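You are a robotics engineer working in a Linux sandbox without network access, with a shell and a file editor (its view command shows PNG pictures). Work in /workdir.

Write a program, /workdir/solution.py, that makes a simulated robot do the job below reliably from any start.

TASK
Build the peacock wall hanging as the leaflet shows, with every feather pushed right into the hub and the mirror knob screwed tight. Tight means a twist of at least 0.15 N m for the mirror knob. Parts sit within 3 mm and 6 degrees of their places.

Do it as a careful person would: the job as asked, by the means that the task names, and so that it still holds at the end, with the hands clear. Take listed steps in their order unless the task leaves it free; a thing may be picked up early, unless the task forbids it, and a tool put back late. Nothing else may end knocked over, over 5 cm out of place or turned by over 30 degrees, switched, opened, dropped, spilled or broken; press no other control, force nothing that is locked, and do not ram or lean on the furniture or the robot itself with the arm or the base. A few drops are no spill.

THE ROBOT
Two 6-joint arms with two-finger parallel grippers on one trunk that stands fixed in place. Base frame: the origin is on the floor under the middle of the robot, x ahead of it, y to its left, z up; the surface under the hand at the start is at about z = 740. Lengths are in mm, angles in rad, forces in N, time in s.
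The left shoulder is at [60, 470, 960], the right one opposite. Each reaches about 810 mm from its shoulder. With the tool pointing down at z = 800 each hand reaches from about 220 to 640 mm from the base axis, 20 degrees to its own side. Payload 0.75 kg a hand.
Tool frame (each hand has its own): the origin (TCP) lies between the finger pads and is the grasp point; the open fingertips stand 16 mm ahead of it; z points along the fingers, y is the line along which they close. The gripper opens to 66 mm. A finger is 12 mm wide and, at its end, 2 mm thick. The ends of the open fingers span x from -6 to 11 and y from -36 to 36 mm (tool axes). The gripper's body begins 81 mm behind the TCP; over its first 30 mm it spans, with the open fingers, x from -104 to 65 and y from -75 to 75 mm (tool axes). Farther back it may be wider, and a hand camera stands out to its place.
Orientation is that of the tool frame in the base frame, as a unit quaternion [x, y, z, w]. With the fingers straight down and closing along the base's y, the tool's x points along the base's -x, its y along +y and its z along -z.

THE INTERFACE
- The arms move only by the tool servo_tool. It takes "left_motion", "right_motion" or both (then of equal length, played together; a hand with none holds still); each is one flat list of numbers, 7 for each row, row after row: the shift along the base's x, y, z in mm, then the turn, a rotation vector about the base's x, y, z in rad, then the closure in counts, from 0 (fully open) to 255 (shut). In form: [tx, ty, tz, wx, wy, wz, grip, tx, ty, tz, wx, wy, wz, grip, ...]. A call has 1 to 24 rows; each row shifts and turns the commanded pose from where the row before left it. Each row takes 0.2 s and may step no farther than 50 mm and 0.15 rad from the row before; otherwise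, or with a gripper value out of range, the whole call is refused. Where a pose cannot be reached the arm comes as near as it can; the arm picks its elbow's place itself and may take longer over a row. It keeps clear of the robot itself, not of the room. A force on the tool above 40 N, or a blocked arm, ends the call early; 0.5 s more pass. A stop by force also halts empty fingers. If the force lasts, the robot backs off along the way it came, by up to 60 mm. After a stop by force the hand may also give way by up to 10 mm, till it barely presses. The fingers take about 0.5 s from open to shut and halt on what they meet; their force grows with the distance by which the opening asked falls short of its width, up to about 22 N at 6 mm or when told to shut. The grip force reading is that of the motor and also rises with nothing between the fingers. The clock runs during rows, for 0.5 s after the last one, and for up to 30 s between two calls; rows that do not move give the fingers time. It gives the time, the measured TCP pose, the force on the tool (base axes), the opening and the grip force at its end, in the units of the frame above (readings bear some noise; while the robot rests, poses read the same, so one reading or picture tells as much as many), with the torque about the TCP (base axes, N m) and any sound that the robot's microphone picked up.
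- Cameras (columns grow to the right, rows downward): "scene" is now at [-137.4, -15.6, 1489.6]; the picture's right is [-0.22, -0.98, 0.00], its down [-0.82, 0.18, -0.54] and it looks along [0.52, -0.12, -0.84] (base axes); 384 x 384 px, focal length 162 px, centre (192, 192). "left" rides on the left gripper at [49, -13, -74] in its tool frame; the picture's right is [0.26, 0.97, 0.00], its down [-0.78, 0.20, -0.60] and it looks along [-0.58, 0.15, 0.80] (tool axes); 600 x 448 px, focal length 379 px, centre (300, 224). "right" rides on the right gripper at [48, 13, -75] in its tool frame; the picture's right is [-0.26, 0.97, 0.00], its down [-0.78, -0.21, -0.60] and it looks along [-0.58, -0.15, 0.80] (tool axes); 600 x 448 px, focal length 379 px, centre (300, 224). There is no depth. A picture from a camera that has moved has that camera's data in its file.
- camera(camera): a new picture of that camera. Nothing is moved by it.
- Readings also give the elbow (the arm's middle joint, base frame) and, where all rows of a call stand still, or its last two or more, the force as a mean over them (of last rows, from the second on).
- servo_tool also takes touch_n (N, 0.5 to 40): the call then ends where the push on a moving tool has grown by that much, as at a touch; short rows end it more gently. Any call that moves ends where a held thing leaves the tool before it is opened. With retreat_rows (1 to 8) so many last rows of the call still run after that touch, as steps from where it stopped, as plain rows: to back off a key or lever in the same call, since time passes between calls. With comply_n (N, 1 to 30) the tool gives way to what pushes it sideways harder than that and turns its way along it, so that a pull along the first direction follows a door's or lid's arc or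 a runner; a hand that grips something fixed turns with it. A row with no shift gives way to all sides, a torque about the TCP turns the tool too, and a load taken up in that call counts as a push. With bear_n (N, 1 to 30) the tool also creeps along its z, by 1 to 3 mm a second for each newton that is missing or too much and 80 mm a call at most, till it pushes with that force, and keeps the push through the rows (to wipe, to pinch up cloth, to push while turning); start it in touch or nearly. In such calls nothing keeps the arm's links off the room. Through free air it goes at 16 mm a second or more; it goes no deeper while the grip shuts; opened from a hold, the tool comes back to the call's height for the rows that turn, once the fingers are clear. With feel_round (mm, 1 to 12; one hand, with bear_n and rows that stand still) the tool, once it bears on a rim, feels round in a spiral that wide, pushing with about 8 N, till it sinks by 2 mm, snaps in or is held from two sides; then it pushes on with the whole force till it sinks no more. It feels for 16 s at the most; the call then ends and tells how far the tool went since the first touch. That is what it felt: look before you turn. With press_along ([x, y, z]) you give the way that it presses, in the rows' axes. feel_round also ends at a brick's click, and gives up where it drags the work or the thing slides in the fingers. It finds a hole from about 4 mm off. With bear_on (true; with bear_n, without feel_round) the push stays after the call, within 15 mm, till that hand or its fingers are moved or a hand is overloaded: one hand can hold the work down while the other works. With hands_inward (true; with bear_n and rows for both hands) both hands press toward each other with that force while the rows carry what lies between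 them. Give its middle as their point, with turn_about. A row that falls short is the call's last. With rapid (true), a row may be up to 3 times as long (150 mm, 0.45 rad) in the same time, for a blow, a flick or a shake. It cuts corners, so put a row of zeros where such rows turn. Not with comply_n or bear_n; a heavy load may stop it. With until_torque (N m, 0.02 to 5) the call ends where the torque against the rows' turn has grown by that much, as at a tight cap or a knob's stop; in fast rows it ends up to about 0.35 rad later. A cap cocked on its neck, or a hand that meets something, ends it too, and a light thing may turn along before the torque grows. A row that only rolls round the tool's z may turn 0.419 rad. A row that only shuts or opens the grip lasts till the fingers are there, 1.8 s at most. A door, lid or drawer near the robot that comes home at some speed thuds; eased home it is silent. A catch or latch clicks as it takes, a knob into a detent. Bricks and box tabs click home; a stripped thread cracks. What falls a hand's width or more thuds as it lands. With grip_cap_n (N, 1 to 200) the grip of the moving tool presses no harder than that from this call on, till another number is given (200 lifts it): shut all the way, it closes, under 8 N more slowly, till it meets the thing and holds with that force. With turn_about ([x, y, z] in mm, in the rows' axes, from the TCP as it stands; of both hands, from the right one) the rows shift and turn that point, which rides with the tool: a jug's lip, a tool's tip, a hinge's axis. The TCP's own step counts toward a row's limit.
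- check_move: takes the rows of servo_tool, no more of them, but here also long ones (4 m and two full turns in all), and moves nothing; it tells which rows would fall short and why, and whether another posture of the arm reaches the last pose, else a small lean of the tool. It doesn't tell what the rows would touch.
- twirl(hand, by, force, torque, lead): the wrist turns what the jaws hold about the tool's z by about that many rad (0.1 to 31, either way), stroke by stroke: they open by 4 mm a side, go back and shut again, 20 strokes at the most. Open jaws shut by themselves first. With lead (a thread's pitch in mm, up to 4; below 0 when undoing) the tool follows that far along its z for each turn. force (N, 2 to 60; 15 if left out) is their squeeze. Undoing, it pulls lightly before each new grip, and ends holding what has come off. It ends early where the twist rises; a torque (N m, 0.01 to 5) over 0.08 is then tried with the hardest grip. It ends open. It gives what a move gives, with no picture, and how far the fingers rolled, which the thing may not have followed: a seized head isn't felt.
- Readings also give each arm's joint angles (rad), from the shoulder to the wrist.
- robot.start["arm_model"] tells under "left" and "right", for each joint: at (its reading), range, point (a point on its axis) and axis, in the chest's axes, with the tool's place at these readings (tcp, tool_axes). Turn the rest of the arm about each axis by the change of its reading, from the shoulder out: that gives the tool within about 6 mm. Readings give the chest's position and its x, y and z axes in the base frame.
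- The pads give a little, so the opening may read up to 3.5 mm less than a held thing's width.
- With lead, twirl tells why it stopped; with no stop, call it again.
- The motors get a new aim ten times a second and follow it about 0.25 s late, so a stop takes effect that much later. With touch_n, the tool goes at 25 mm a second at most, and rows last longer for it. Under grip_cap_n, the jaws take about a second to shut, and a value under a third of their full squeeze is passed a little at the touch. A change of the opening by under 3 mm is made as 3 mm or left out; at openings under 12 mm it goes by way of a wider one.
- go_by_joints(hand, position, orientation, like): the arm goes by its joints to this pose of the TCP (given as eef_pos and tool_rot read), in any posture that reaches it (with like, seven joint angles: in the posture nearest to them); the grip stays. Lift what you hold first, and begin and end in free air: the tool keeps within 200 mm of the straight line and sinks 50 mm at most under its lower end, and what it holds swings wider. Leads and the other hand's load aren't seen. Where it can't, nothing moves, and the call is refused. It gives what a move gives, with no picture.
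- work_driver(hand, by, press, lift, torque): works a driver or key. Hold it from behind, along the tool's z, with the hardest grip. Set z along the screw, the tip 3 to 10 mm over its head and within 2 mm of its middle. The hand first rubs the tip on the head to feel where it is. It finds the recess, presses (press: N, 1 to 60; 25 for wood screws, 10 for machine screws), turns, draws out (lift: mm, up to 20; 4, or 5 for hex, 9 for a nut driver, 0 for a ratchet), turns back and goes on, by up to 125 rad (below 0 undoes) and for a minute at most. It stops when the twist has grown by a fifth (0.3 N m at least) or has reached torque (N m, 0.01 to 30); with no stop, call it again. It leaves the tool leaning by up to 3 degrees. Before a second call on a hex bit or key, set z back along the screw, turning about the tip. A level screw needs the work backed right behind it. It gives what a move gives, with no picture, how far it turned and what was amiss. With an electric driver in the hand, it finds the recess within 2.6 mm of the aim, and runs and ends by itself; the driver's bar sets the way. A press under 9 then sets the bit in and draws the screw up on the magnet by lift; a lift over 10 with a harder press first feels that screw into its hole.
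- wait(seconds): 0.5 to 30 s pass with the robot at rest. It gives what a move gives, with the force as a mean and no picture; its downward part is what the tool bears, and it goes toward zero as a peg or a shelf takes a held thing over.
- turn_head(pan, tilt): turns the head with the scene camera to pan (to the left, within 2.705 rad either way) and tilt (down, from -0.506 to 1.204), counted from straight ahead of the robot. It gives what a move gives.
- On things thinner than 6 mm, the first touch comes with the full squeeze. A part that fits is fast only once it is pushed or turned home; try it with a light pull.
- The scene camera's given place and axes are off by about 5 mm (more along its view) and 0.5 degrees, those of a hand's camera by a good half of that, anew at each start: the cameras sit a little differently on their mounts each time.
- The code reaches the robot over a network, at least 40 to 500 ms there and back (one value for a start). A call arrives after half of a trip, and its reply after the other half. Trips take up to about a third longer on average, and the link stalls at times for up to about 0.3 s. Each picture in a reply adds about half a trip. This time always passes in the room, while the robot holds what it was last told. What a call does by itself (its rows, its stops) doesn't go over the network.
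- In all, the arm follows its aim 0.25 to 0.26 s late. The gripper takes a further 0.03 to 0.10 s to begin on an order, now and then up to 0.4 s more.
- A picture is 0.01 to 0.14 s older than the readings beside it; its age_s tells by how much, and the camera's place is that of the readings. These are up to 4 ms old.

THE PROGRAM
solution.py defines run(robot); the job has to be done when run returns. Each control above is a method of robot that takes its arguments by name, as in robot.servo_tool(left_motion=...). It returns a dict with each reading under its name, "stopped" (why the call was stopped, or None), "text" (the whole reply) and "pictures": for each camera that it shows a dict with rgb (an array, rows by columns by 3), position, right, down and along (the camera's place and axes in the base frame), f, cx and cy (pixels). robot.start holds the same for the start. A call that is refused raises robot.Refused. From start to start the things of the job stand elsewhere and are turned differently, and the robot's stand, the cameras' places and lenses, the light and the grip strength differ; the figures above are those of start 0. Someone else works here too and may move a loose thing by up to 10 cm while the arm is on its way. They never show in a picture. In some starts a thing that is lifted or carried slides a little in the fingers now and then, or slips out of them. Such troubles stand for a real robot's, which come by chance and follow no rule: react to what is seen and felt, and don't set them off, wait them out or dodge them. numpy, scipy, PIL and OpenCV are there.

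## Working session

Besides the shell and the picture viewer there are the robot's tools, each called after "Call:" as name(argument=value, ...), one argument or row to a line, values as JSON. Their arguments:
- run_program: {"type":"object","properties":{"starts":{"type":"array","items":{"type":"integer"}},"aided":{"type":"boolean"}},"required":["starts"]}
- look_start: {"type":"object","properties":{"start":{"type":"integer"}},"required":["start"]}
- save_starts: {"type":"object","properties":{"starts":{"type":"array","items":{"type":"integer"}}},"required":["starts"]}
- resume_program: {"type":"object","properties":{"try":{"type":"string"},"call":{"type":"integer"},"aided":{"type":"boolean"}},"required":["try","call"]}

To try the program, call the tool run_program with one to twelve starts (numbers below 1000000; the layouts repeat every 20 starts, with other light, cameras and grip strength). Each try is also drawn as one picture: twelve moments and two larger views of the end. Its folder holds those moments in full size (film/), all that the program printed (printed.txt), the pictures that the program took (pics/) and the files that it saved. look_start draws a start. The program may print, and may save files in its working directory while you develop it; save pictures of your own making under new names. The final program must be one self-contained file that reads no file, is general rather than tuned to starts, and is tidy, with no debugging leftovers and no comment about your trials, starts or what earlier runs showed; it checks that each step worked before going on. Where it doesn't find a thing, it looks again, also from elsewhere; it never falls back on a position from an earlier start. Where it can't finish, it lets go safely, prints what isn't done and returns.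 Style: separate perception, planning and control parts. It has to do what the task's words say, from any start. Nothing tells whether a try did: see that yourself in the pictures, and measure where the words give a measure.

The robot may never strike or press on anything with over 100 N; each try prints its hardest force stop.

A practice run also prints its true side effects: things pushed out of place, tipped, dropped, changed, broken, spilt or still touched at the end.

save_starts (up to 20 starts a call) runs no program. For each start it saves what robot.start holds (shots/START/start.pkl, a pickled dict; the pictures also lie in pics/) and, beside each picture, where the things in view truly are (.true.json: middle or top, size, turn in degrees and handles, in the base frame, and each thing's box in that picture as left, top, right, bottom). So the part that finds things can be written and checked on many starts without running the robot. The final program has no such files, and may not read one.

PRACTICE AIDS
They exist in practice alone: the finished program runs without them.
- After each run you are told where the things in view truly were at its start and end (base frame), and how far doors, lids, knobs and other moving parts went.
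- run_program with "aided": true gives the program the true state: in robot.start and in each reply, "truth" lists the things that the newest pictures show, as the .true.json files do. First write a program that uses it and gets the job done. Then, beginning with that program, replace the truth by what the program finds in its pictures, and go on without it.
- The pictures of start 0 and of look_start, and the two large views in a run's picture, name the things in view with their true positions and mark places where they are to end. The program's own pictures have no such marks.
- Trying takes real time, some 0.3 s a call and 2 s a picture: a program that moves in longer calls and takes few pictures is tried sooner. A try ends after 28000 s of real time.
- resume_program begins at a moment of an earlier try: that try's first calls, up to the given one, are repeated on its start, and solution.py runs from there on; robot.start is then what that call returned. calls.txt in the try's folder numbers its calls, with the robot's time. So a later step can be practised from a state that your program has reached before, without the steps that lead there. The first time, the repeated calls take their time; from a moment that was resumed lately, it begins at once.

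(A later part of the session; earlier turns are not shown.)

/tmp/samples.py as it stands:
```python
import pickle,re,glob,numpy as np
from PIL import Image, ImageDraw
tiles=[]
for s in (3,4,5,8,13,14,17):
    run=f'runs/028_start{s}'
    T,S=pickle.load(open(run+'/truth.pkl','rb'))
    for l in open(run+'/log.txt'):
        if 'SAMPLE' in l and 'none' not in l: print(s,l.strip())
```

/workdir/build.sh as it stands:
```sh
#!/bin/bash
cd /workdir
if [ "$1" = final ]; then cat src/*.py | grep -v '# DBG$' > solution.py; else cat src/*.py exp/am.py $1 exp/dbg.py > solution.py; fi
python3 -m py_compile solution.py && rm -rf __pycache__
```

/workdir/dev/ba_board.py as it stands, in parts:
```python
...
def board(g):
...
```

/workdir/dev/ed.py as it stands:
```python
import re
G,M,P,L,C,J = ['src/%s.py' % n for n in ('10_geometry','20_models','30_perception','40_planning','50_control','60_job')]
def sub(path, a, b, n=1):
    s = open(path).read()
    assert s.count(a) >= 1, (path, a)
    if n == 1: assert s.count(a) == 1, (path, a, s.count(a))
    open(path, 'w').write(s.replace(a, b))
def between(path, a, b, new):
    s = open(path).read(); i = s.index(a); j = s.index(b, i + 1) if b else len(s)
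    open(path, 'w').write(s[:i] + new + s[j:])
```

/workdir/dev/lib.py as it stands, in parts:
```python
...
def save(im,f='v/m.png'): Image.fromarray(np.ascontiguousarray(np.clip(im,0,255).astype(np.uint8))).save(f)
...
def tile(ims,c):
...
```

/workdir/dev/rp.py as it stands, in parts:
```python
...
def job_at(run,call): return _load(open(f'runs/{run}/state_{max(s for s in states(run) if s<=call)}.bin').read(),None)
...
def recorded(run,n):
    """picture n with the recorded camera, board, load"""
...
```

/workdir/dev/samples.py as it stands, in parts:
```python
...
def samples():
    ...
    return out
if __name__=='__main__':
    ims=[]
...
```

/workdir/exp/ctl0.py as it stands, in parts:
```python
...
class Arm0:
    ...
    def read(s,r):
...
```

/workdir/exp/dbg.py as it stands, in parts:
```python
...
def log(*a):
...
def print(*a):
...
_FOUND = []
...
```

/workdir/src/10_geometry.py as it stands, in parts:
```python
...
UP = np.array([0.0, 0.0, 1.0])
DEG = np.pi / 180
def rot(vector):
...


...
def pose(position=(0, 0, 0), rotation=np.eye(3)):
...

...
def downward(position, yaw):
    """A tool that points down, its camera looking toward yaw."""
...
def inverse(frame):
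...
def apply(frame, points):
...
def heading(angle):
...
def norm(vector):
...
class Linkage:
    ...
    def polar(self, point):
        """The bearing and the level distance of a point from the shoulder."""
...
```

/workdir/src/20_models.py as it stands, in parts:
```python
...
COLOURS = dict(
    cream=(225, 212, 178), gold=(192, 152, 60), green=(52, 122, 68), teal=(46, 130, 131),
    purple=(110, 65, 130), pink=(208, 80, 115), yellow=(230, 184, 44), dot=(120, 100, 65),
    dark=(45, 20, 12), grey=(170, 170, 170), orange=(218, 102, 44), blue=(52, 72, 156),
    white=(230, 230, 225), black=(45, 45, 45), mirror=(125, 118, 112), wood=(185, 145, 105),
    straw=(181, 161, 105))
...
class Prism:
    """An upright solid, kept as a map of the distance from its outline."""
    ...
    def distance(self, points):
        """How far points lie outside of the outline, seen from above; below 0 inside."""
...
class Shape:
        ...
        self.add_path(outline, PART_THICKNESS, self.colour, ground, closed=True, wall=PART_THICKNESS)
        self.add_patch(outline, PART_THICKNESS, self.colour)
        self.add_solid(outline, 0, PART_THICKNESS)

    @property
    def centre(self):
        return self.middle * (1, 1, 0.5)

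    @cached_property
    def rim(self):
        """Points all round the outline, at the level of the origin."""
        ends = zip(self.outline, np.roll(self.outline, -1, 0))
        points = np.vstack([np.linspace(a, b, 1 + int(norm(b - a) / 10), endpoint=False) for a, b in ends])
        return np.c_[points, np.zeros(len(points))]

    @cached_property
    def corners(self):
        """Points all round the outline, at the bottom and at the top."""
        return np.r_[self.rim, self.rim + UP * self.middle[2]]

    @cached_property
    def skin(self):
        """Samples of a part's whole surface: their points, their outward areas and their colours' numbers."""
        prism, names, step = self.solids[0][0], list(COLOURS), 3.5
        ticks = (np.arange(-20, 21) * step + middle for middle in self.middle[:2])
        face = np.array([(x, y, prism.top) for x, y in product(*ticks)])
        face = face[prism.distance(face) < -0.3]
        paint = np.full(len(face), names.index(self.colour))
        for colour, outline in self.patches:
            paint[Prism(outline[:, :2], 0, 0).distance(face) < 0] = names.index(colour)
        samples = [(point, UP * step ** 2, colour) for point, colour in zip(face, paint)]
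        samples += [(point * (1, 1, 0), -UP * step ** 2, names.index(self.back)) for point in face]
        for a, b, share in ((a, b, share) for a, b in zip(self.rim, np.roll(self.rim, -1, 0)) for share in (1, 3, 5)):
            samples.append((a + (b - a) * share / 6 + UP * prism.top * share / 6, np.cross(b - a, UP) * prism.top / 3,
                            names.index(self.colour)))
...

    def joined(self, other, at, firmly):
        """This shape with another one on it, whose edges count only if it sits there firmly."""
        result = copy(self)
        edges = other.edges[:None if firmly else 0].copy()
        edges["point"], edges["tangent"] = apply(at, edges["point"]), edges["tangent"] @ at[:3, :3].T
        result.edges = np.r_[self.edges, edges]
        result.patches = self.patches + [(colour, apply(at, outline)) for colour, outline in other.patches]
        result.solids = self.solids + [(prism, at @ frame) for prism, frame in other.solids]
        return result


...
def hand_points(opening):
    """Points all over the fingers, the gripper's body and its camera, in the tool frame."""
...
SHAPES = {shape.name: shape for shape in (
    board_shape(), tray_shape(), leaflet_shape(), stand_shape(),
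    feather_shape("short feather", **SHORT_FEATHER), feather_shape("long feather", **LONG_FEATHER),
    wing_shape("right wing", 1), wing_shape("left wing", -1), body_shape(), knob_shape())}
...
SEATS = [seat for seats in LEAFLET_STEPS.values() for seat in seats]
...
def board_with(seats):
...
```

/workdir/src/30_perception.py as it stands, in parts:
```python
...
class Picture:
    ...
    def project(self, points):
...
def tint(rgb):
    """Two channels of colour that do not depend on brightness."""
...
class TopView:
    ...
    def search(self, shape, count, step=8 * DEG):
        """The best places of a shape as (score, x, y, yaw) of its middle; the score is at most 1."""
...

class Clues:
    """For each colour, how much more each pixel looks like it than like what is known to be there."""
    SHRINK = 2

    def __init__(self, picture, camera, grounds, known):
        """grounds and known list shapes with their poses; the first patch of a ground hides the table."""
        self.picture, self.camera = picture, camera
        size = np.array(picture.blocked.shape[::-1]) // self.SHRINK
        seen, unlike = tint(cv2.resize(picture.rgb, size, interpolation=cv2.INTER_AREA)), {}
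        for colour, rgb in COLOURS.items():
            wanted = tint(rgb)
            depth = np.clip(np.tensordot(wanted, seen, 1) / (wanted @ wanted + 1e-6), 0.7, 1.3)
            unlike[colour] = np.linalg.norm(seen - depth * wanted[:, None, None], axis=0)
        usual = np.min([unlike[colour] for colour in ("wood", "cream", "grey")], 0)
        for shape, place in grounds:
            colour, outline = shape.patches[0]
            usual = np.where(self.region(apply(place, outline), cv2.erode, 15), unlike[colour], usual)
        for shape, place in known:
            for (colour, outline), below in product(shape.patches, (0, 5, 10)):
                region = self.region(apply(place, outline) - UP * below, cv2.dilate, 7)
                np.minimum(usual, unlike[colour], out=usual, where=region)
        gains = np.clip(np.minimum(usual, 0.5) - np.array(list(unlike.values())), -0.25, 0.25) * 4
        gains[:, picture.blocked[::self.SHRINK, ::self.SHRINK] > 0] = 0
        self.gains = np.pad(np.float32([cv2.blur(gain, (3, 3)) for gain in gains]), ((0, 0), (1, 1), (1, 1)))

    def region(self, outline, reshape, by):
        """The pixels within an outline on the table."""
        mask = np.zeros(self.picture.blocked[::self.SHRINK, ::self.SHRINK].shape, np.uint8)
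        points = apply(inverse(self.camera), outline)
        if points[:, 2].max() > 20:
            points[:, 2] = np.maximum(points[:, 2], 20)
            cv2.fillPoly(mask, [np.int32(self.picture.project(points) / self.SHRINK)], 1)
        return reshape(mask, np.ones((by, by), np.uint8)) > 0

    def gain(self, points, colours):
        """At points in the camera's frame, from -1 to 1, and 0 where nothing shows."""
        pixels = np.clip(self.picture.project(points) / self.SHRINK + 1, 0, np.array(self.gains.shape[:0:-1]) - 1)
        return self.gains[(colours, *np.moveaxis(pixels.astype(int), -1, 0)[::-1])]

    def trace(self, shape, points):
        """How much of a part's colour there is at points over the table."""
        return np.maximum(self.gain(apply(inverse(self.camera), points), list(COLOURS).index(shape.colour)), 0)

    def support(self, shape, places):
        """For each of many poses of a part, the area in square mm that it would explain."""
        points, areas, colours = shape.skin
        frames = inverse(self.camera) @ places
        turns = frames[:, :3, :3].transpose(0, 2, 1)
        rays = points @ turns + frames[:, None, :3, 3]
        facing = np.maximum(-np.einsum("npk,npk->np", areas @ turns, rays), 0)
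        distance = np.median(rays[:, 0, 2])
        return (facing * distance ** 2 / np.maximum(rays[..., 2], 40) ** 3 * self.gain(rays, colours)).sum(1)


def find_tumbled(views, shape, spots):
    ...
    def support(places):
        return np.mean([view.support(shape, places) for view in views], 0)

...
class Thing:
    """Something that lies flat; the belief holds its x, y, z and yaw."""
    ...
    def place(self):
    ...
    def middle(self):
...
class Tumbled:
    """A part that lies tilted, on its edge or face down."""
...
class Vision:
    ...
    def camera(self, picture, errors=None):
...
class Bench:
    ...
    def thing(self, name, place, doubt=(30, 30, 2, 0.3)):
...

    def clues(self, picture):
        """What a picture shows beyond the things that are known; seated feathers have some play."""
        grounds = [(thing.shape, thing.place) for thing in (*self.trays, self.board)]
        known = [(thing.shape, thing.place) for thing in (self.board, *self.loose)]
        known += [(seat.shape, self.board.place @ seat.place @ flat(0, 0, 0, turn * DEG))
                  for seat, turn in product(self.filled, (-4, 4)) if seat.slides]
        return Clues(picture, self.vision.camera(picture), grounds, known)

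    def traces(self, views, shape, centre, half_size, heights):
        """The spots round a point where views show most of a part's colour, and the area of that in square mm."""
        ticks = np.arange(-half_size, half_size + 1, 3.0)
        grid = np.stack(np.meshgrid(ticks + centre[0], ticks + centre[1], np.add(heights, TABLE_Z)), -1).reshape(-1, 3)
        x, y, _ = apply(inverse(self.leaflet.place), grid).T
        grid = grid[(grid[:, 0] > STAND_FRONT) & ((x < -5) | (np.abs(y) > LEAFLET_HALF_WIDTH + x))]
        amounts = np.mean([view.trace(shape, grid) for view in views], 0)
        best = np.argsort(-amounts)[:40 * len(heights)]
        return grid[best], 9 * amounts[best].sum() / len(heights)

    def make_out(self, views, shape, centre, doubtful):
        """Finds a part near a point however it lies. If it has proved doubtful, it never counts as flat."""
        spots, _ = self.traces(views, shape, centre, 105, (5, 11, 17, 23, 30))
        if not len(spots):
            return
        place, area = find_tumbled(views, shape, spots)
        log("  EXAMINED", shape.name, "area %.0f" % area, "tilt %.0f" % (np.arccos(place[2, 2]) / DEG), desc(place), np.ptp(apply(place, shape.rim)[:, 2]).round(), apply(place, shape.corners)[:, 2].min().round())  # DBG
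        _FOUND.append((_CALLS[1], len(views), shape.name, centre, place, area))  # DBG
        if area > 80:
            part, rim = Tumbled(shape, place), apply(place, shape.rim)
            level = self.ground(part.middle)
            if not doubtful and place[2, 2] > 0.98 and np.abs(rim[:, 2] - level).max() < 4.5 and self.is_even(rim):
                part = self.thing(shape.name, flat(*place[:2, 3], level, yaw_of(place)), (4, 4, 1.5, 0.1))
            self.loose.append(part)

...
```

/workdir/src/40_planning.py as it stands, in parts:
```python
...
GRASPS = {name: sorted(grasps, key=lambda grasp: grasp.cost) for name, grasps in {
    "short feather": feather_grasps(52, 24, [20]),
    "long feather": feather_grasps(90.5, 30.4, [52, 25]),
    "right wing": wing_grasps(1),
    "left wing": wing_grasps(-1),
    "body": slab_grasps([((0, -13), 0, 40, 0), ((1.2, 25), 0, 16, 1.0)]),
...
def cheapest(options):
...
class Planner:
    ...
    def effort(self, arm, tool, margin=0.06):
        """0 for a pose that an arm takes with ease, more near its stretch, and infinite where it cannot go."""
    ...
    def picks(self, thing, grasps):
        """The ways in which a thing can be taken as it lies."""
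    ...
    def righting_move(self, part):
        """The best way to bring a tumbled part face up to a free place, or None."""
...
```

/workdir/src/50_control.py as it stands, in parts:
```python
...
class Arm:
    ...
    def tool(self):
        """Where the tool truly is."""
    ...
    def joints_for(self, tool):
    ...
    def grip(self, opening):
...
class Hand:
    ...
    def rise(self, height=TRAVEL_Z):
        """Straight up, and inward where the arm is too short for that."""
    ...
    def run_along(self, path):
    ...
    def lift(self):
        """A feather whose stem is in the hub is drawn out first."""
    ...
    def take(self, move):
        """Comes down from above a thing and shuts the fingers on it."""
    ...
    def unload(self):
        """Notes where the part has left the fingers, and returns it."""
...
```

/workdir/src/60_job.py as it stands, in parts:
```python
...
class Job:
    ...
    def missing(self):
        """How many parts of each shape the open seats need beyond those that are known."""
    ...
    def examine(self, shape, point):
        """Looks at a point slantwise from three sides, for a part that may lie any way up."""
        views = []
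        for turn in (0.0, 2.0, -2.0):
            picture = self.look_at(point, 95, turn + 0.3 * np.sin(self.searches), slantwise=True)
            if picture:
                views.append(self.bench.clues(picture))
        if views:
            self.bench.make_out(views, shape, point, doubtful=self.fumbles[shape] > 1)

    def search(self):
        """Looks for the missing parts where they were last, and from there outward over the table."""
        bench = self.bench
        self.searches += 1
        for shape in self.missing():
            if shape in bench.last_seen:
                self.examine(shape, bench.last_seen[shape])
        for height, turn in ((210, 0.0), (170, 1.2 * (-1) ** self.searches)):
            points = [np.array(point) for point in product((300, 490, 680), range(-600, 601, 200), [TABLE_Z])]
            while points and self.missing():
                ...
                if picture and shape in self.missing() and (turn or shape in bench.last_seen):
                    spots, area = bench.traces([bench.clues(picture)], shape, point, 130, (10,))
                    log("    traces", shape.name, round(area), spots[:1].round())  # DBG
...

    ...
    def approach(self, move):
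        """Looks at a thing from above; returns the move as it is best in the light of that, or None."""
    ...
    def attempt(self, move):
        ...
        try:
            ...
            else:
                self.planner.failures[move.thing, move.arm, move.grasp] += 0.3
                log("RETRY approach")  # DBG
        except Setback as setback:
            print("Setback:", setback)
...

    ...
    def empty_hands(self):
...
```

```bash
cd /workdir && cat > /tmp/e.py <<'EOF'
exec(open('dev/ed.py').read())
sub(J,'''                self.planner.failures[move.thing, move.arm, move.grasp] += 0.3
''','''                self.planner.failures[move.thing, move.arm, move.grasp] += 0.3
                self.fumbles[move.thing.shape] += move.thing not in self.bench.loose
''')
EOF
python3 /tmp/e.py
cat > dev/t_tumble.py <<'EOF'
exec(open('dev/samples.py').read().split("if __name__")[0])
class K:
    tumbled=False
    def __init__(s,shape,place): s.shape,s.place=shape,place
    solids=Thing.solids; covers=Thing.covers; middle=Thing.middle
def bench_at(run,s):
    job=job_at(run,s['call']); b=job.bench; job.planner.misses=[]
    b.filled=tuple(SEATS[i] for i in s['filled']); b.board=K(board_with(b.filled),s['board'])
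    b.loose=[K(SHAPES[a],p) if p[2,2]>.99999 else Tumbled(SHAPES[a],p) for a,p in s['loose']]; b.fixtures=b.fixtures[:2]
    return job
def view_of(run,n,b):
    p,s,t=recorded(run,n); b.vision.camera=lambda p:s['camera']
    return b.clues(p)
def overlay(v,shape,place,c,size=200,what=None):
    p=v.picture; q=apply(inverse(v.camera),c); uv=p.project(q); r=int(70*p.f/q[2]); k=size/2/r
    M=np.array([[k,0,size/2-uv[0]*k],[0,k,size/2-uv[1]*k]])
    src=p.rgb if what is None else np.dstack([cv2.resize(v.gains[list(COLOURS).index(what),1:-1,1:-1],None,fx=2,fy=2)*127+127]*3)
    im=cv2.warpAffine(src,M,(size,size),flags=cv2.INTER_LINEAR).clip(0,255).astype(np.uint8)
    for z,col in ((0,(0,255,255)),(shape.middle[2],(255,0,255))):
        pts=p.project(apply(inverse(v.camera)@place,shape.rim+UP*z))@M[:,:2].T+M[:,2]
        cv2.polylines(im,[np.int32(pts*16)],True,col,1,cv2.LINE_AA,4)
    return im
def plan_for(job,part):
    t0=time.time(); m=job.planner.righting_move(part)
    if not m: return 'NO MOVE %.1fs'%(time.time()-t0)
    rel=m.place@m.grasp.release; lying=rel@inverse(m.grasp.squared)
    return '%s w%.0f/%d lean %.0f cost %.1f -> lean %.0f tilt %.0f low %.0f away %.0f %.1fs'%(m.arm.side[0],m.grasp.width,m.opening,np.arccos(-m.tool[2,2])/DEG,m.cost,np.arccos(-rel[2,2])/DEG,np.arccos(min(1,lying[2,2]))/DEG,apply(lying,part.shape.corners)[:,2].min()-m.place[2,3],norm(apply(m.place,part.shape.middle)-part.middle),time.time()-t0)
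if __name__=='__main__':
    S=samples(); ims=[]
    for a,b in list(zip(S[::2],S[1::2]))[eval(sys.argv[1]):eval(sys.argv[2])]:
        job=bench_at(a['run'],a['S']); bench=job.bench
        t0=time.time(); views=[view_of(x['run'],x['n'],bench) for x in (a,b)]; sh=SHAPES[a['name']]
        bench.make_out(views,sh,a['c'],True); _,_,_,_,place,score=_FOUND[-1]; c=apply(place,sh.centre)
        print(a['run'][9:],b['n'],sh.name[:5],'score %.0f'%score,'tilt %.0f'%(np.arccos(place[2,2])/DEG),(c-a['c']).round(),'%.1fs'%(time.time()-t0),plan_for(job,bench.loose[-1]) if score>80 else '')
        ims+=[overlay(v,sh,place,a['c']) for v in views]
        cv2.putText(ims[-2],'%s/%d'%(a['run'][9:],b['n']),(3,14),0,.5,(255,255,255),1)
    save(tile(ims,10))
EOF
timeout 550 python3 dev/t_tumble.py 0 30
```

```text
3 34 short score 436 tilt 167 [ 1.  1. -0.] 0.9s r w24/42 lean 16 cost 10.1 -> lean 72 tilt 95 low 1 away 151 1.8s
3 44 short score 461 tilt 89 [-3. -1.  3.] 0.8s r w10/28 lean 1 cost 1.6 -> lean 43 tilt 48 low 1 away 10 1.7s
3 97 long  score 781 tilt 6 [-2.  1.  1.] 1.4s l w30/48 lean 16 cost 1.3 -> lean 14 tilt 0 low 1 away 39 1.7s
4 93 long  score 603 tilt 9 [0. 0. 6.] 1.4s l w30/42 lean 2 cost 1.0 -> lean 4 tilt 2 low 1 away 106 2.3s
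4 137 long  score 1013 tilt 90 [0. 2. 1.] 1.4s l w10/28 lean 0 cost 2.0 -> lean 36 tilt 54 low 1 away 41 1.4s
4 143 right score 1623 tilt 14 [-1.  1.  2.] 1.5s r w42/60 lean 3 cost 0.2 -> lean 12 tilt 1 low 1 away 77 1.5s
4 149 left  score 1454 tilt 10 [43. 85. 17.] 1.5s r w40/47 lean 40 cost 3.3 -> lean 24 tilt 6 low 1 away 79 1.3s
5 68 short score 612 tilt 90 [ 0.  1. -5.] 0.9s r w10/28 lean 0 cost 1.7 -> lean 36 tilt 54 low 1 away 8 1.5s
5 129 long  score 606 tilt 7 [ 2. -3. -4.] 1.4s l w30/37 lean 16 cost 4.2 -> lean 10 tilt 0 low 1 away 117 2.4s
5 156 body score 1810 tilt 25 [-0. -2. -1.] 2.3s l w40/58 lean 26 cost 1.1 -> lean 4 tilt 1 low 1 away 157 1.9s
8 46 short score 571 tilt 173 [ 2. -9.  3.] 0.8s r w24/42 lean 40 cost 4.7 -> lean 72 tilt 61 low 2 away 11 1.3s
8 52 short score 0 tilt 0 [ -34. -127.    0.] 0.9s 
8 66 long  score 960 tilt 88 [ 8. -4.  3.] 1.4s l w10/28 lean 2 cost 1.4 -> lean 36 tilt 54 low 1 away 123 2.3s
8 93 long  score 412 tilt 89 [-29. 104.   5.] 1.5s l w10/28 lean 1 cost 2.5 -> lean 36 tilt 54 low 1 away 242 1.7s
13 58 short score 0 tilt 0 [ -90. -131.   13.] 0.8s 
13 64 long  score 1039 tilt 91 [-8.  2. -1.] 1.2s l w10/22 lean 1 cost 1.9 -> lean 37 tilt 54 low 1 away 285 2.3s
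13 117 right score 1506 tilt 4 [-9.  2.  1.] 1.5s l w42/60 lean 3 cost 0.6 -> lean 2 tilt 0 low 1 away 106 1.4s
13 132 body score 2251 tilt 15 [-6.  5.  0.] 2.1s r w16/28 lean 21 cost 0.8 -> lean 16 tilt 2 low 1 away 40 2.0s
13 138 knob score 565 tilt 160 [-2.  2. -1.] 0.8s r w27/45 lean 40 cost 7.7 -> lean 56 tilt 64 low 3 away 17 3.9s
14 28 short score 238 tilt 21 [-0. -3. -2.] 0.8s l w24/42 lean 17 cost 1.4 -> lean 13 tilt 0 low 1 away 278 2.1s
14 125 long  score 1140 tilt 19 [ 1.  1. -3.] 1.4s l w7/14 lean 7 cost 5.2 -> lean 5 tilt 0 low 1 away 111 2.5s
14 257 right score 1542 tilt 14 [ 3. -2. -0.] 1.5s r w44/62 lean 9 cost 0.1 -> lean 8 tilt 3 low 1 away 30 1.6s
14 264 left  score 1267 tilt 8 [ 2. -2.  1.] 1.4s r w40/58 lean 6 cost 0.1 -> lean 4 tilt 2 low 1 away 100 1.4s
14 274 body score 2277 tilt 9 [ 2. -2.  0.] 2.1s r w40/58 lean 9 cost 0.5 -> lean 4 tilt 1 low 1 away 46 2.0s
17 36 short score 0 tilt nan [-123. -117.   18.] 0.9s 
17 74 long  score 2 tilt 2 [ -87. -119.    2.] 1.3s 
17 80 long  score 690 tilt 26 [ 5. -1.  1.] 1.3s l w7/19 lean 26 cost 1.1 -> lean 8 tilt 1 low 1 away 46 1.5s
17 87 long  score 135 tilt 162 [-2. -1. 10.] 1.3s l w7/25 lean 30 cost 4.3 -> lean 72 tilt 60 low 1 away 176 1.2s
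17 93 long  score 279 tilt 32 [ 5. -2. -1.] 1.3s l w30/48 lean 12 cost 1.9 -> lean 16 tilt 2 low 1 away 72 1.3s
17 103 long  score 848 tilt 29 [3. 0. 2.] 1.3s r w30/48 lean 19 cost 2.0 -> lean 16 tilt 4 low 1 away 37 1.1ssrc/30_perception.py:636: RuntimeWarning: invalid value encountered in arccos
  log("  EXAMINED", shape.name, "area %.0f" % area, "tilt %.0f" % (np.arccos(place[2, 2]) / DEG), desc(place), np.ptp(apply(place, shape.rim)[:, 2]).round(), apply(place, shape.corners)[:, 2].min().round())  # DBG
/workdir/dev/t_tumble.py:34: RuntimeWarning: invalid value encountered in arccos
  print(a['run'][9:],b['n'],sh.name[:5],'score %.0f'%score,'tilt %.0f'%(np.arccos(place[2,2])/DEG),(c-a['c']).round(),'%.1fs'%(time.time()-t0),plan_for(job,bench.loose[-1]) if score>80 else '')
```

View /workdir/v/m.png

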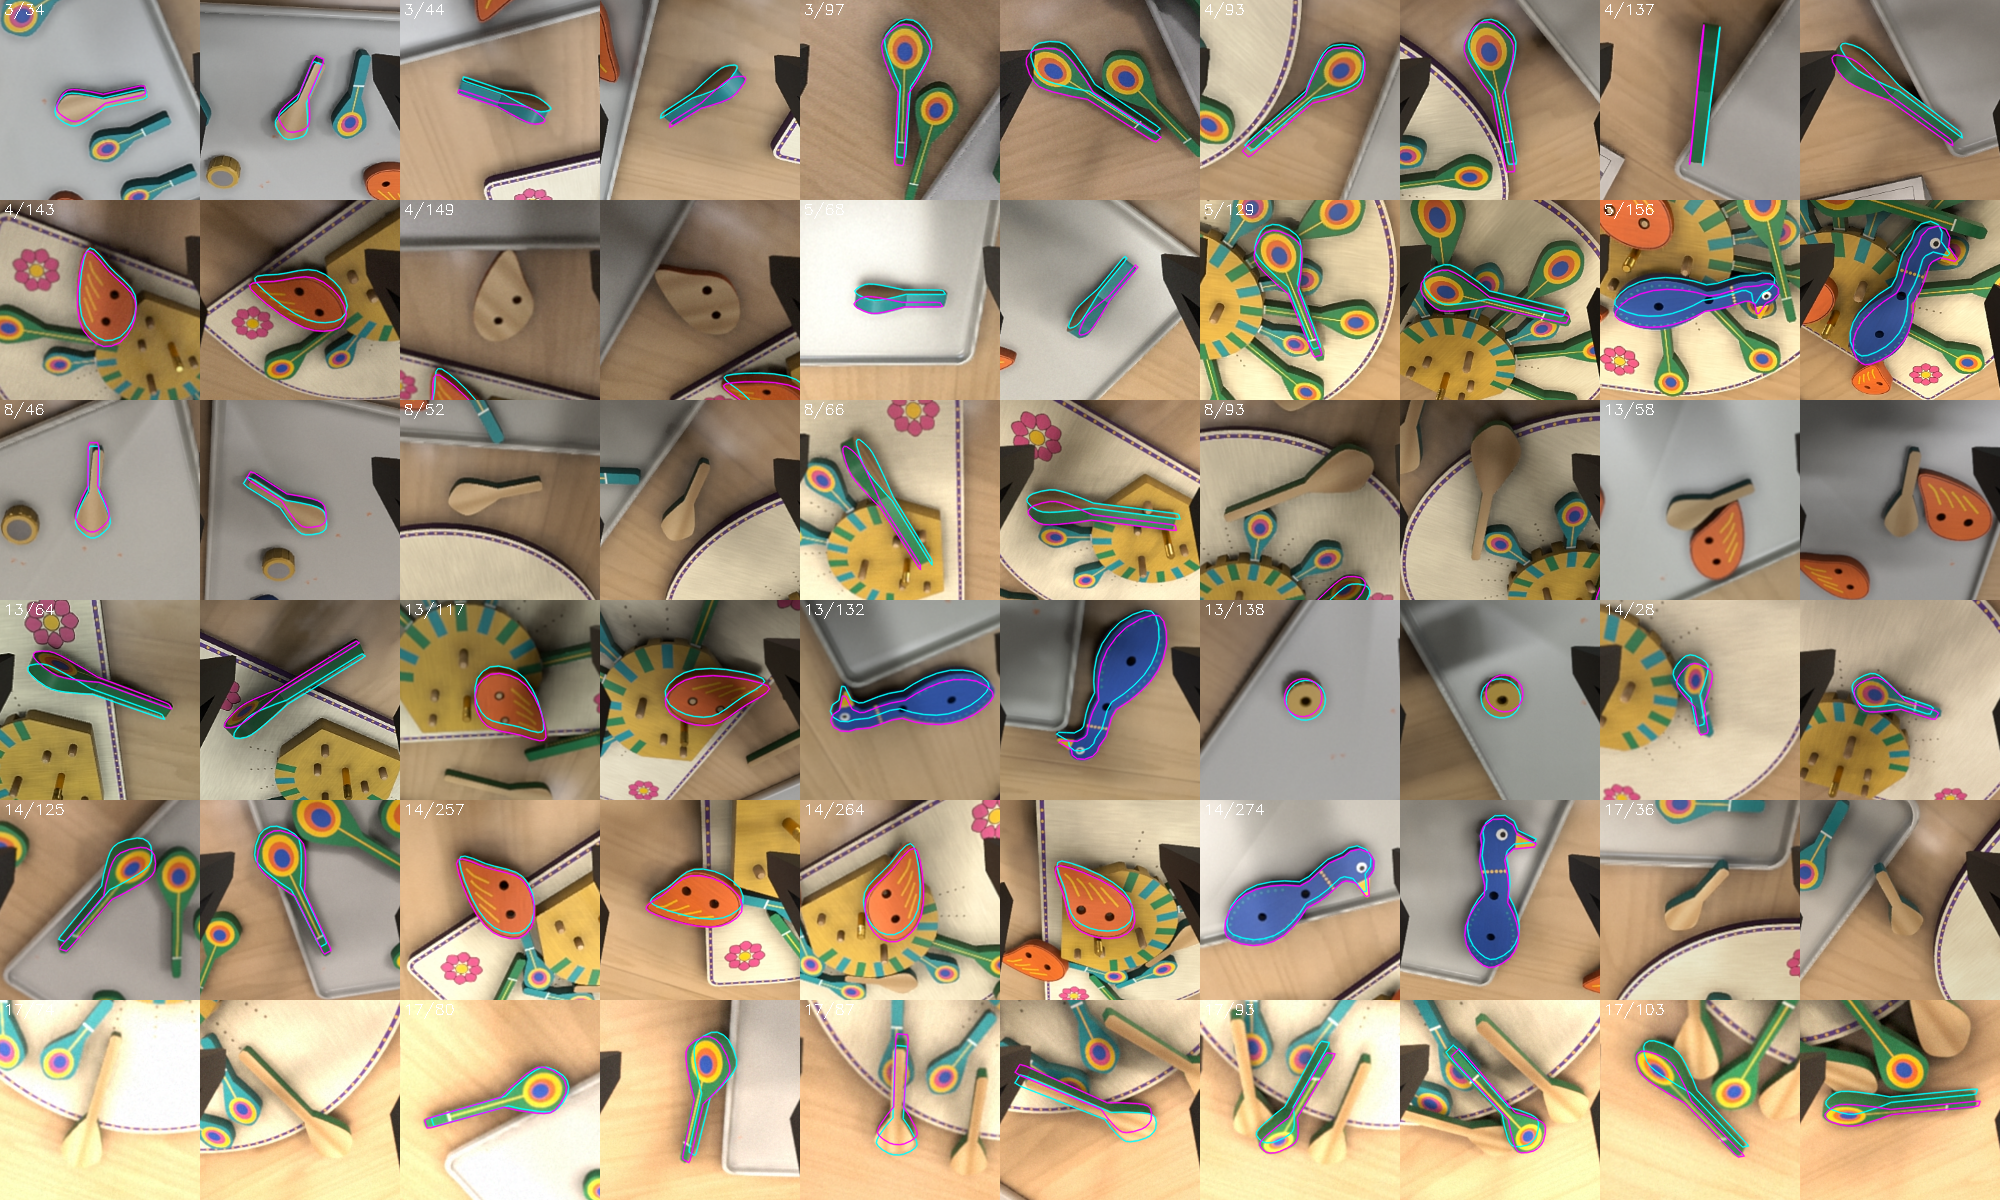

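```bash
cd /workdir && cat > /tmp/g.py <<'EOF'
exec(open('dev/t_tumble.py').read().split("if __name__=='__main__':\n    S=")[0])
S=samples(); ims=[]
for a,b in zip(S[::2],S[1::2]):
    if (a['run'][9:],b['n']) in (('8',52),('13',58),('17',36),('17',74),('8',93),('4',149)):
        job=bench_at(a['run'],a['S']); sh=SHAPES[a['name']]
        for x in (a,b):
            v=view_of(x['run'],x['n'],job.bench)
            ims+=[overlay(v,sh,np.eye(4),a['c'],what=w) for w in (None,sh.colour,'wood')]
            uv=v.picture.project(apply(inverse(v.camera),a['c'])).astype(int); r=v.picture.rgb[uv[1]-45:uv[1]+45,uv[0]-45:uv[0]+45].reshape(-1,3)
            o=np.argsort(r.sum(1)); print(a['run'][9:],x['n'],r[o[:120]].mean(0).round(),r[o[120:250]].mean(0).round(),np.median(r,0))
save(tile(ims,6))
EOF
python3 /tmp/g.py
```

```text
4 148 [49. 29. 16.] [80. 60. 44.] [147. 122.  92.]
4 149 [14.  3.  0.] [40. 17.  6.] [124.  99.  72.]
8 51 [27. 19. 15.] [29. 23. 20.] [137. 113.  88.]
8 52 [23. 13. 18.] [27. 19. 22.] [111.  91.  70.]
8 92 [31. 39. 27.] [37. 46. 29.] [164. 147. 124.]
8 93 [16. 26. 22.] [24. 38. 33.] [131. 117.  93.]
13 57 [29. 13.  7.] [31. 28. 22.] [167. 149. 136.]
13 58 [28. 32. 29.] [41. 37. 32.] [132. 113.  91.]
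17 35 [39. 22. 25.] [44. 26. 31.] [158. 130. 100.]
17 36 [42. 57. 51.] [52. 60. 51.] [132. 105.  79.]
17 73 [134. 118.  84.] [159. 140. 131.] [254. 240. 195.]
17 74 [66. 94. 58.] [70. 99. 62.] [246. 208. 164.]
```

View /workdir/v/m.png

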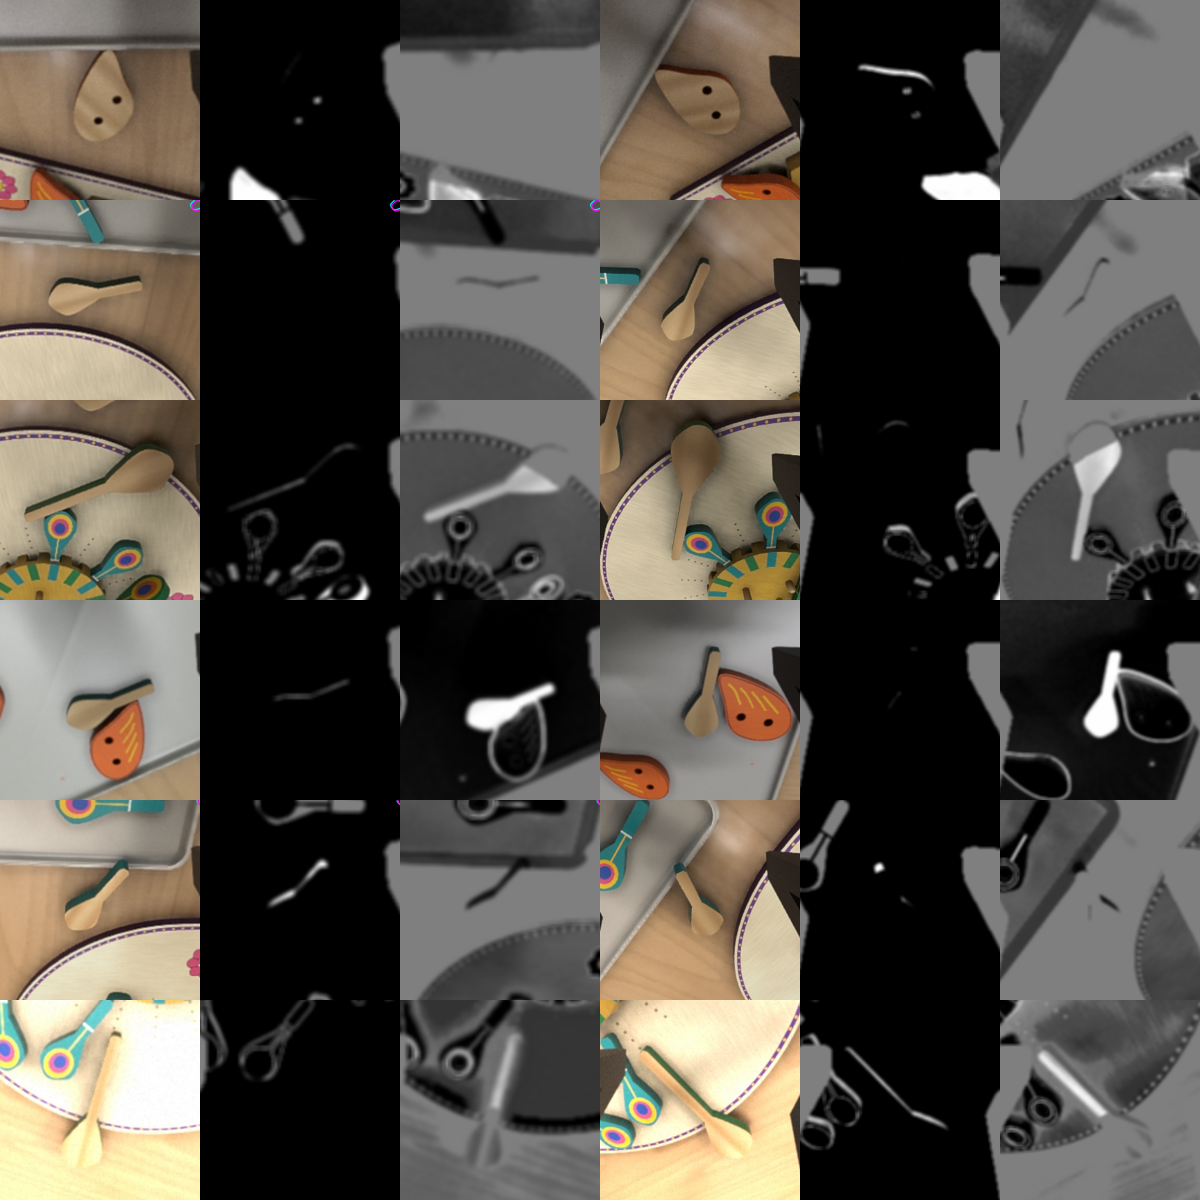

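```bash
cd /workdir && cat > /tmp/e.py <<'EOF'
exec(open('dev/ed.py').read())
between(P,'class Clues:','    def region(self','''class Clues:
    """For each colour of a part, how much more each pixel looks like it than like what is known to be there.

    The last map is that of the part's walls, which in the shade show less by their colour than by being dark.
    """
    SHRINK = 2

    def __init__(self, picture, camera, shape, grounds, known):
        """grounds and known list shapes with their poses; the first patch of a ground hides the table."""
        self.picture, self.camera, self.shape = picture, camera, shape
        rgb = cv2.resize(picture.rgb, None, fx=1 / self.SHRINK, fy=1 / self.SHRINK, interpolation=cv2.INTER_AREA)
        seen, unlike, light = tint(rgb), {}, np.uint8(rgb.mean(2))
        for colour in COLOURS:
            wanted = tint(COLOURS[colour])
            depth = np.clip(np.tensordot(wanted, seen, 1) / (wanted @ wanted + 1e-6), 0.7, 1.3)
            unlike[colour] = np.linalg.norm(seen - depth * wanted[:, None, None], axis=0)
        usual = np.min([unlike[colour] for colour in ("wood", "cream", "grey")], 0)
        bare = np.ones(usual.shape, bool)
        for ground, place in grounds:
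            colour, outline = ground.patches[0]
            inner = self.region(apply(place, outline), cv2.erode, 15)
            usual = np.where(inner, unlike[colour], usual)
            bare &= inner | ~self.region(apply(place, outline), cv2.dilate, 21)
        for other, place in known:
            for (colour, outline), below in product(other.patches, (0, 5, 10)):
                region = self.region(apply(place, outline) - UP * below, cv2.dilate, 7)
                np.minimum(usual, unlike[colour], out=usual, where=region)
                bare &= ~region | (colour == "cream")
        gains = np.clip(np.minimum(usual, 0.5) - np.array(list(unlike.values())), -0.25, 0.25) * 4
        dark = np.clip((0.75 - (light + 4.0) / (cv2.medianBlur(light, 21) + 4.0)) / 0.3, 0, 1)
        plain = gains[list(COLOURS).index(shape.colour)]
        gains = np.r_[gains, [np.maximum(plain, np.minimum(plain + 1.6 * dark, np.where(bare, 1, 0))).clip(-0.6)]]
        gains[:, picture.blocked[::self.SHRINK, ::self.SHRINK] > 0] = 0
        self.gains = np.pad(np.float32(gains), ((0, 0), (1, 1), (1, 1)))

''')
between(P,'    def trace(self, shape','        frames = inverse','''    def trace(self, points):
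        """How much there is of the part's walls or back at points over the table."""
        points = apply(inverse(self.camera), points)
        return self.gain(points, -1).clip(0) + 0.4 * self.gain(points, list(COLOURS).index(self.shape.back)).clip(0)

    def support(self, places):
        """For each of many poses of the part, the area in square mm that it would explain."""
        points, areas, colours = self.shape.skin
''')
sub(P,'view.support(shape, places)','view.support(places)')
sub(P,'view.trace(shape, grid)','view.trace(grid)')
sub(P,'def traces(self, views, shape, centre','def traces(self, views, centre')
sub(P,'self.traces(views, shape, centre','self.traces(views, centre')
sub(P,'def clues(self, picture):','def clues(self, picture, shape):')
sub(P,'Clues(picture, self.vision.camera(picture), grounds, known)','Clues(picture, self.vision.camera(picture), shape, grounds, known)')
sub(P,'np.arccos(place[2, 2]) / DEG), desc','np.arccos(place[2, 2].clip(-1, 1)) / DEG), desc')
sub(J,'self.bench.clues(picture))','self.bench.clues(picture, shape))')
sub(J,'bench.traces([bench.clues(picture)], shape, point','bench.traces([bench.clues(picture, shape)], point')
between(M,'    @cached_property\n    def skin','    def joined','''    @cached_property
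    def skin(self):
        """Samples of a part's whole surface: their points, outward areas and colours' numbers; -1 for a wall."""
        prism, names, step = self.solids[0][0], list(COLOURS), 3.5
        ticks = (np.arange(-20, 21) * step + middle for middle in self.middle[:2])
        face = np.array([(x, y, prism.top) for x, y in product(*ticks)])
        face = face[prism.distance(face) < -0.3]
        paints, backs = (np.full(len(face), names.index(colour)) for colour in (self.colour, self.back))
        for colour, outline in self.patches:
            inside = Prism(outline[:, :2], 0, 0).distance(face) < 0
            paints[inside] = names.index(colour)
            backs[inside & (colour == "dark")] = names.index(colour)
        samples = [(point, UP * step ** 2, colour) for point, colour in zip(face, paints)]
        samples += [(point * (1, 1, 0), -UP * step ** 2, colour) for point, colour in zip(face, backs)]
        for (a, b), share in product(zip(self.rim, np.roll(self.rim, -1, 0)), (1 / 6, 1 / 2, 5 / 6)):
            samples.append((a + (b - a + UP * prism.top) * share, np.cross(b - a, UP) * prism.top / 3, -1))
        return [np.array(column) for column in zip(*samples)]

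''')
sub('dev/t_tumble.py','def view_of(run,n,b):','def view_of(run,n,b,sh):')
sub('dev/t_tumble.py','b.clues(p)','b.clues(p,sh)')
sub('dev/t_tumble.py',"views=[view_of(x['run'],x['n'],bench) for x in (a,b)]; sh=SHAPES[a['name']]","sh=SHAPES[a['name']]; views=[view_of(x['run'],x['n'],bench,sh) for x in (a,b)]")
sub('dev/t_tumble.py',"list(COLOURS).index(what)","list(COLOURS).index(what) if what!='wall' else -1")
sub('dev/t_tumble.py',"np.arccos(place[2,2])","np.arccos(place[2,2].clip(-1,1))")
sub('dev/t_tumble.py',"if score>80 else ''","if score>80 and len(sys.argv)>3 else ''")
EOF
python3 /tmp/e.py; timeout 550 python3 dev/t_tumble.py 0 30 | awk '{printf "%s | ", $0} NR%2==0{print ""}'
```

```text
3 34 short score 709 tilt 176 [ 0. -0.  1.] 1.0s  | 3 44 short score 599 tilt 77 [-2.  0.  4.] 0.7s  | 
3 97 long  score 1306 tilt 3 [-2.  3.  1.] 1.3s  | 4 93 long  score 1130 tilt 14 [-0.  1.  3.] 1.3s  | 
4 137 long  score 1193 tilt 88 [-1.  2.  0.] 1.5s  | 4 143 right score 1728 tilt 11 [-1.  0.  1.] 1.5s  | 
4 149 left  score 1503 tilt 16 [42. 81. 20.] 1.4s  | 5 68 short score 776 tilt 88 [-1. -1. -0.] 0.9s  | 
5 129 long  score 669 tilt 3 [ 0. -2.  0.] 1.3s  | 5 156 body score 2059 tilt 23 [-1. -1.  1.] 2.3s  | 
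8 46 short score 755 tilt 176 [ 2. -9.  3.] 0.9s  | 8 52 short score 56 tilt 170 [  4. -10.   5.] 0.9s  | 
8 66 long  score 1167 tilt 86 [ 6. -4.  5.] 1.4s  | 8 93 long  score 627 tilt 172 [ 6. -7. -2.] 1.4s  | 
13 58 short score 713 tilt 178 [-6.  3.  3.] 0.9s  | 13 64 long  score 1141 tilt 87 [-9.  4.  0.] 1.3s  | 
13 117 right score 1635 tilt 6 [-9.  3.  0.] 1.5s  | 13 132 body score 2504 tilt 9 [-6.  4.  0.] 2.1s  | 
13 138 knob score 638 tilt 171 [-3.  1. -1.] 0.8s  | 14 28 short score 467 tilt 20 [ 1. -2. -1.] 0.9s  | 
14 125 long  score 1453 tilt 18 [ 2. -0. -1.] 1.5s  | 14 257 right score 1600 tilt 13 [ 2. -3.  1.] 1.6s  | 
14 264 left  score 1375 tilt 9 [ 2. -3.  1.] 1.6s  | 14 274 body score 2573 tilt 2 [ 3. -3.  2.] 2.4s  | 
17 36 short score 79 tilt 166 [ 3. -1. -1.] 0.9s  | 17 74 long  score 211 tilt 178 [ 5. -2.  3.] 1.4s  | 
17 80 long  score 895 tilt 11 [ 4. -2.  3.] 1.4s  | 17 87 long  score 238 tilt 163 [ 3. -0.  7.] 1.5s  | 
17 93 long  score 427 tilt 20 [ 4. -2.  2.] 1.4s  | 17 103 long  score 1067 tilt 29 [ 3. -2.  1.] 1.3s  | 
```

```bash
cd /workdir && cat > exp/tumble.py <<'EOF'
# practice only: drops every part from a leaning hand, then lets the job put it right
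import random
def _build(self):
    bench, planner = self.bench, self.planner
    rng = random.Random(int(bench.board.place[0, 3] * 1e4))
    names = ["short feather", "long feather", "knob", "right wing", "body", "short feather", "left wing", "long feather", "knob", "body"]
    for name in names:
        parts = [p for p in bench.parts(SHAPES[name]) if not p.tumbled]
        if not parts: continue
        part = rng.choice(parts)
        move = cheapest(planner.picks(part, GRASPS[name]))
        try:
            if not move or not self.approach(move): continue
            hand = self.active; arm = hand.arm
            hand.take(move); hand.lift()
            for _ in range(200):
                at = np.array([rng.uniform(330, 480), np.sign(arm.linkage.shoulder[1]) * rng.uniform(0, 420), rng.uniform(860, 890)])
                yaw = arm.linkage.polar(at)[0] + rng.uniform(-2, 2)
                tool = downward(at, yaw) @ pose(rotation=rot(heading(rng.uniform(0, 7)) * rng.uniform(0.8, 1.2)))
                if planner.effort(arm, tool) < 0.1 and apply(tool, hand_points(66))[:, 2].min() > 810: break
            hand.rise(870); hand.run_along([arm.joints_for(tool)])
            log("DROP", name, at.round())
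            try: arm.grip(66)
            except Setback: pass
            hand.unload(); hand.rise()
        except Setback as e:
            print("Setback in dropping:", e); self.empty_hands()
        for _ in range(5):
            if self.missing() - self.unfound: self.search()
            tumbled = [p for p in bench.loose if p.tumbled and p not in _STUCK]
            if not tumbled: break
            move = planner.righting_move(tumbled[0])
            if not move:
                print("stuck", name); _STUCK.append(tumbled[0]); break
            self.attempt(move)
        log("RESULT", name, "missing" if self.missing() else "", "tumbled" if any(p.tumbled for p in bench.loose) else "")
_STUCK = []
Job.build = _build
EOF
./build.sh exp/tumble.py
```

```text
(no output)
```

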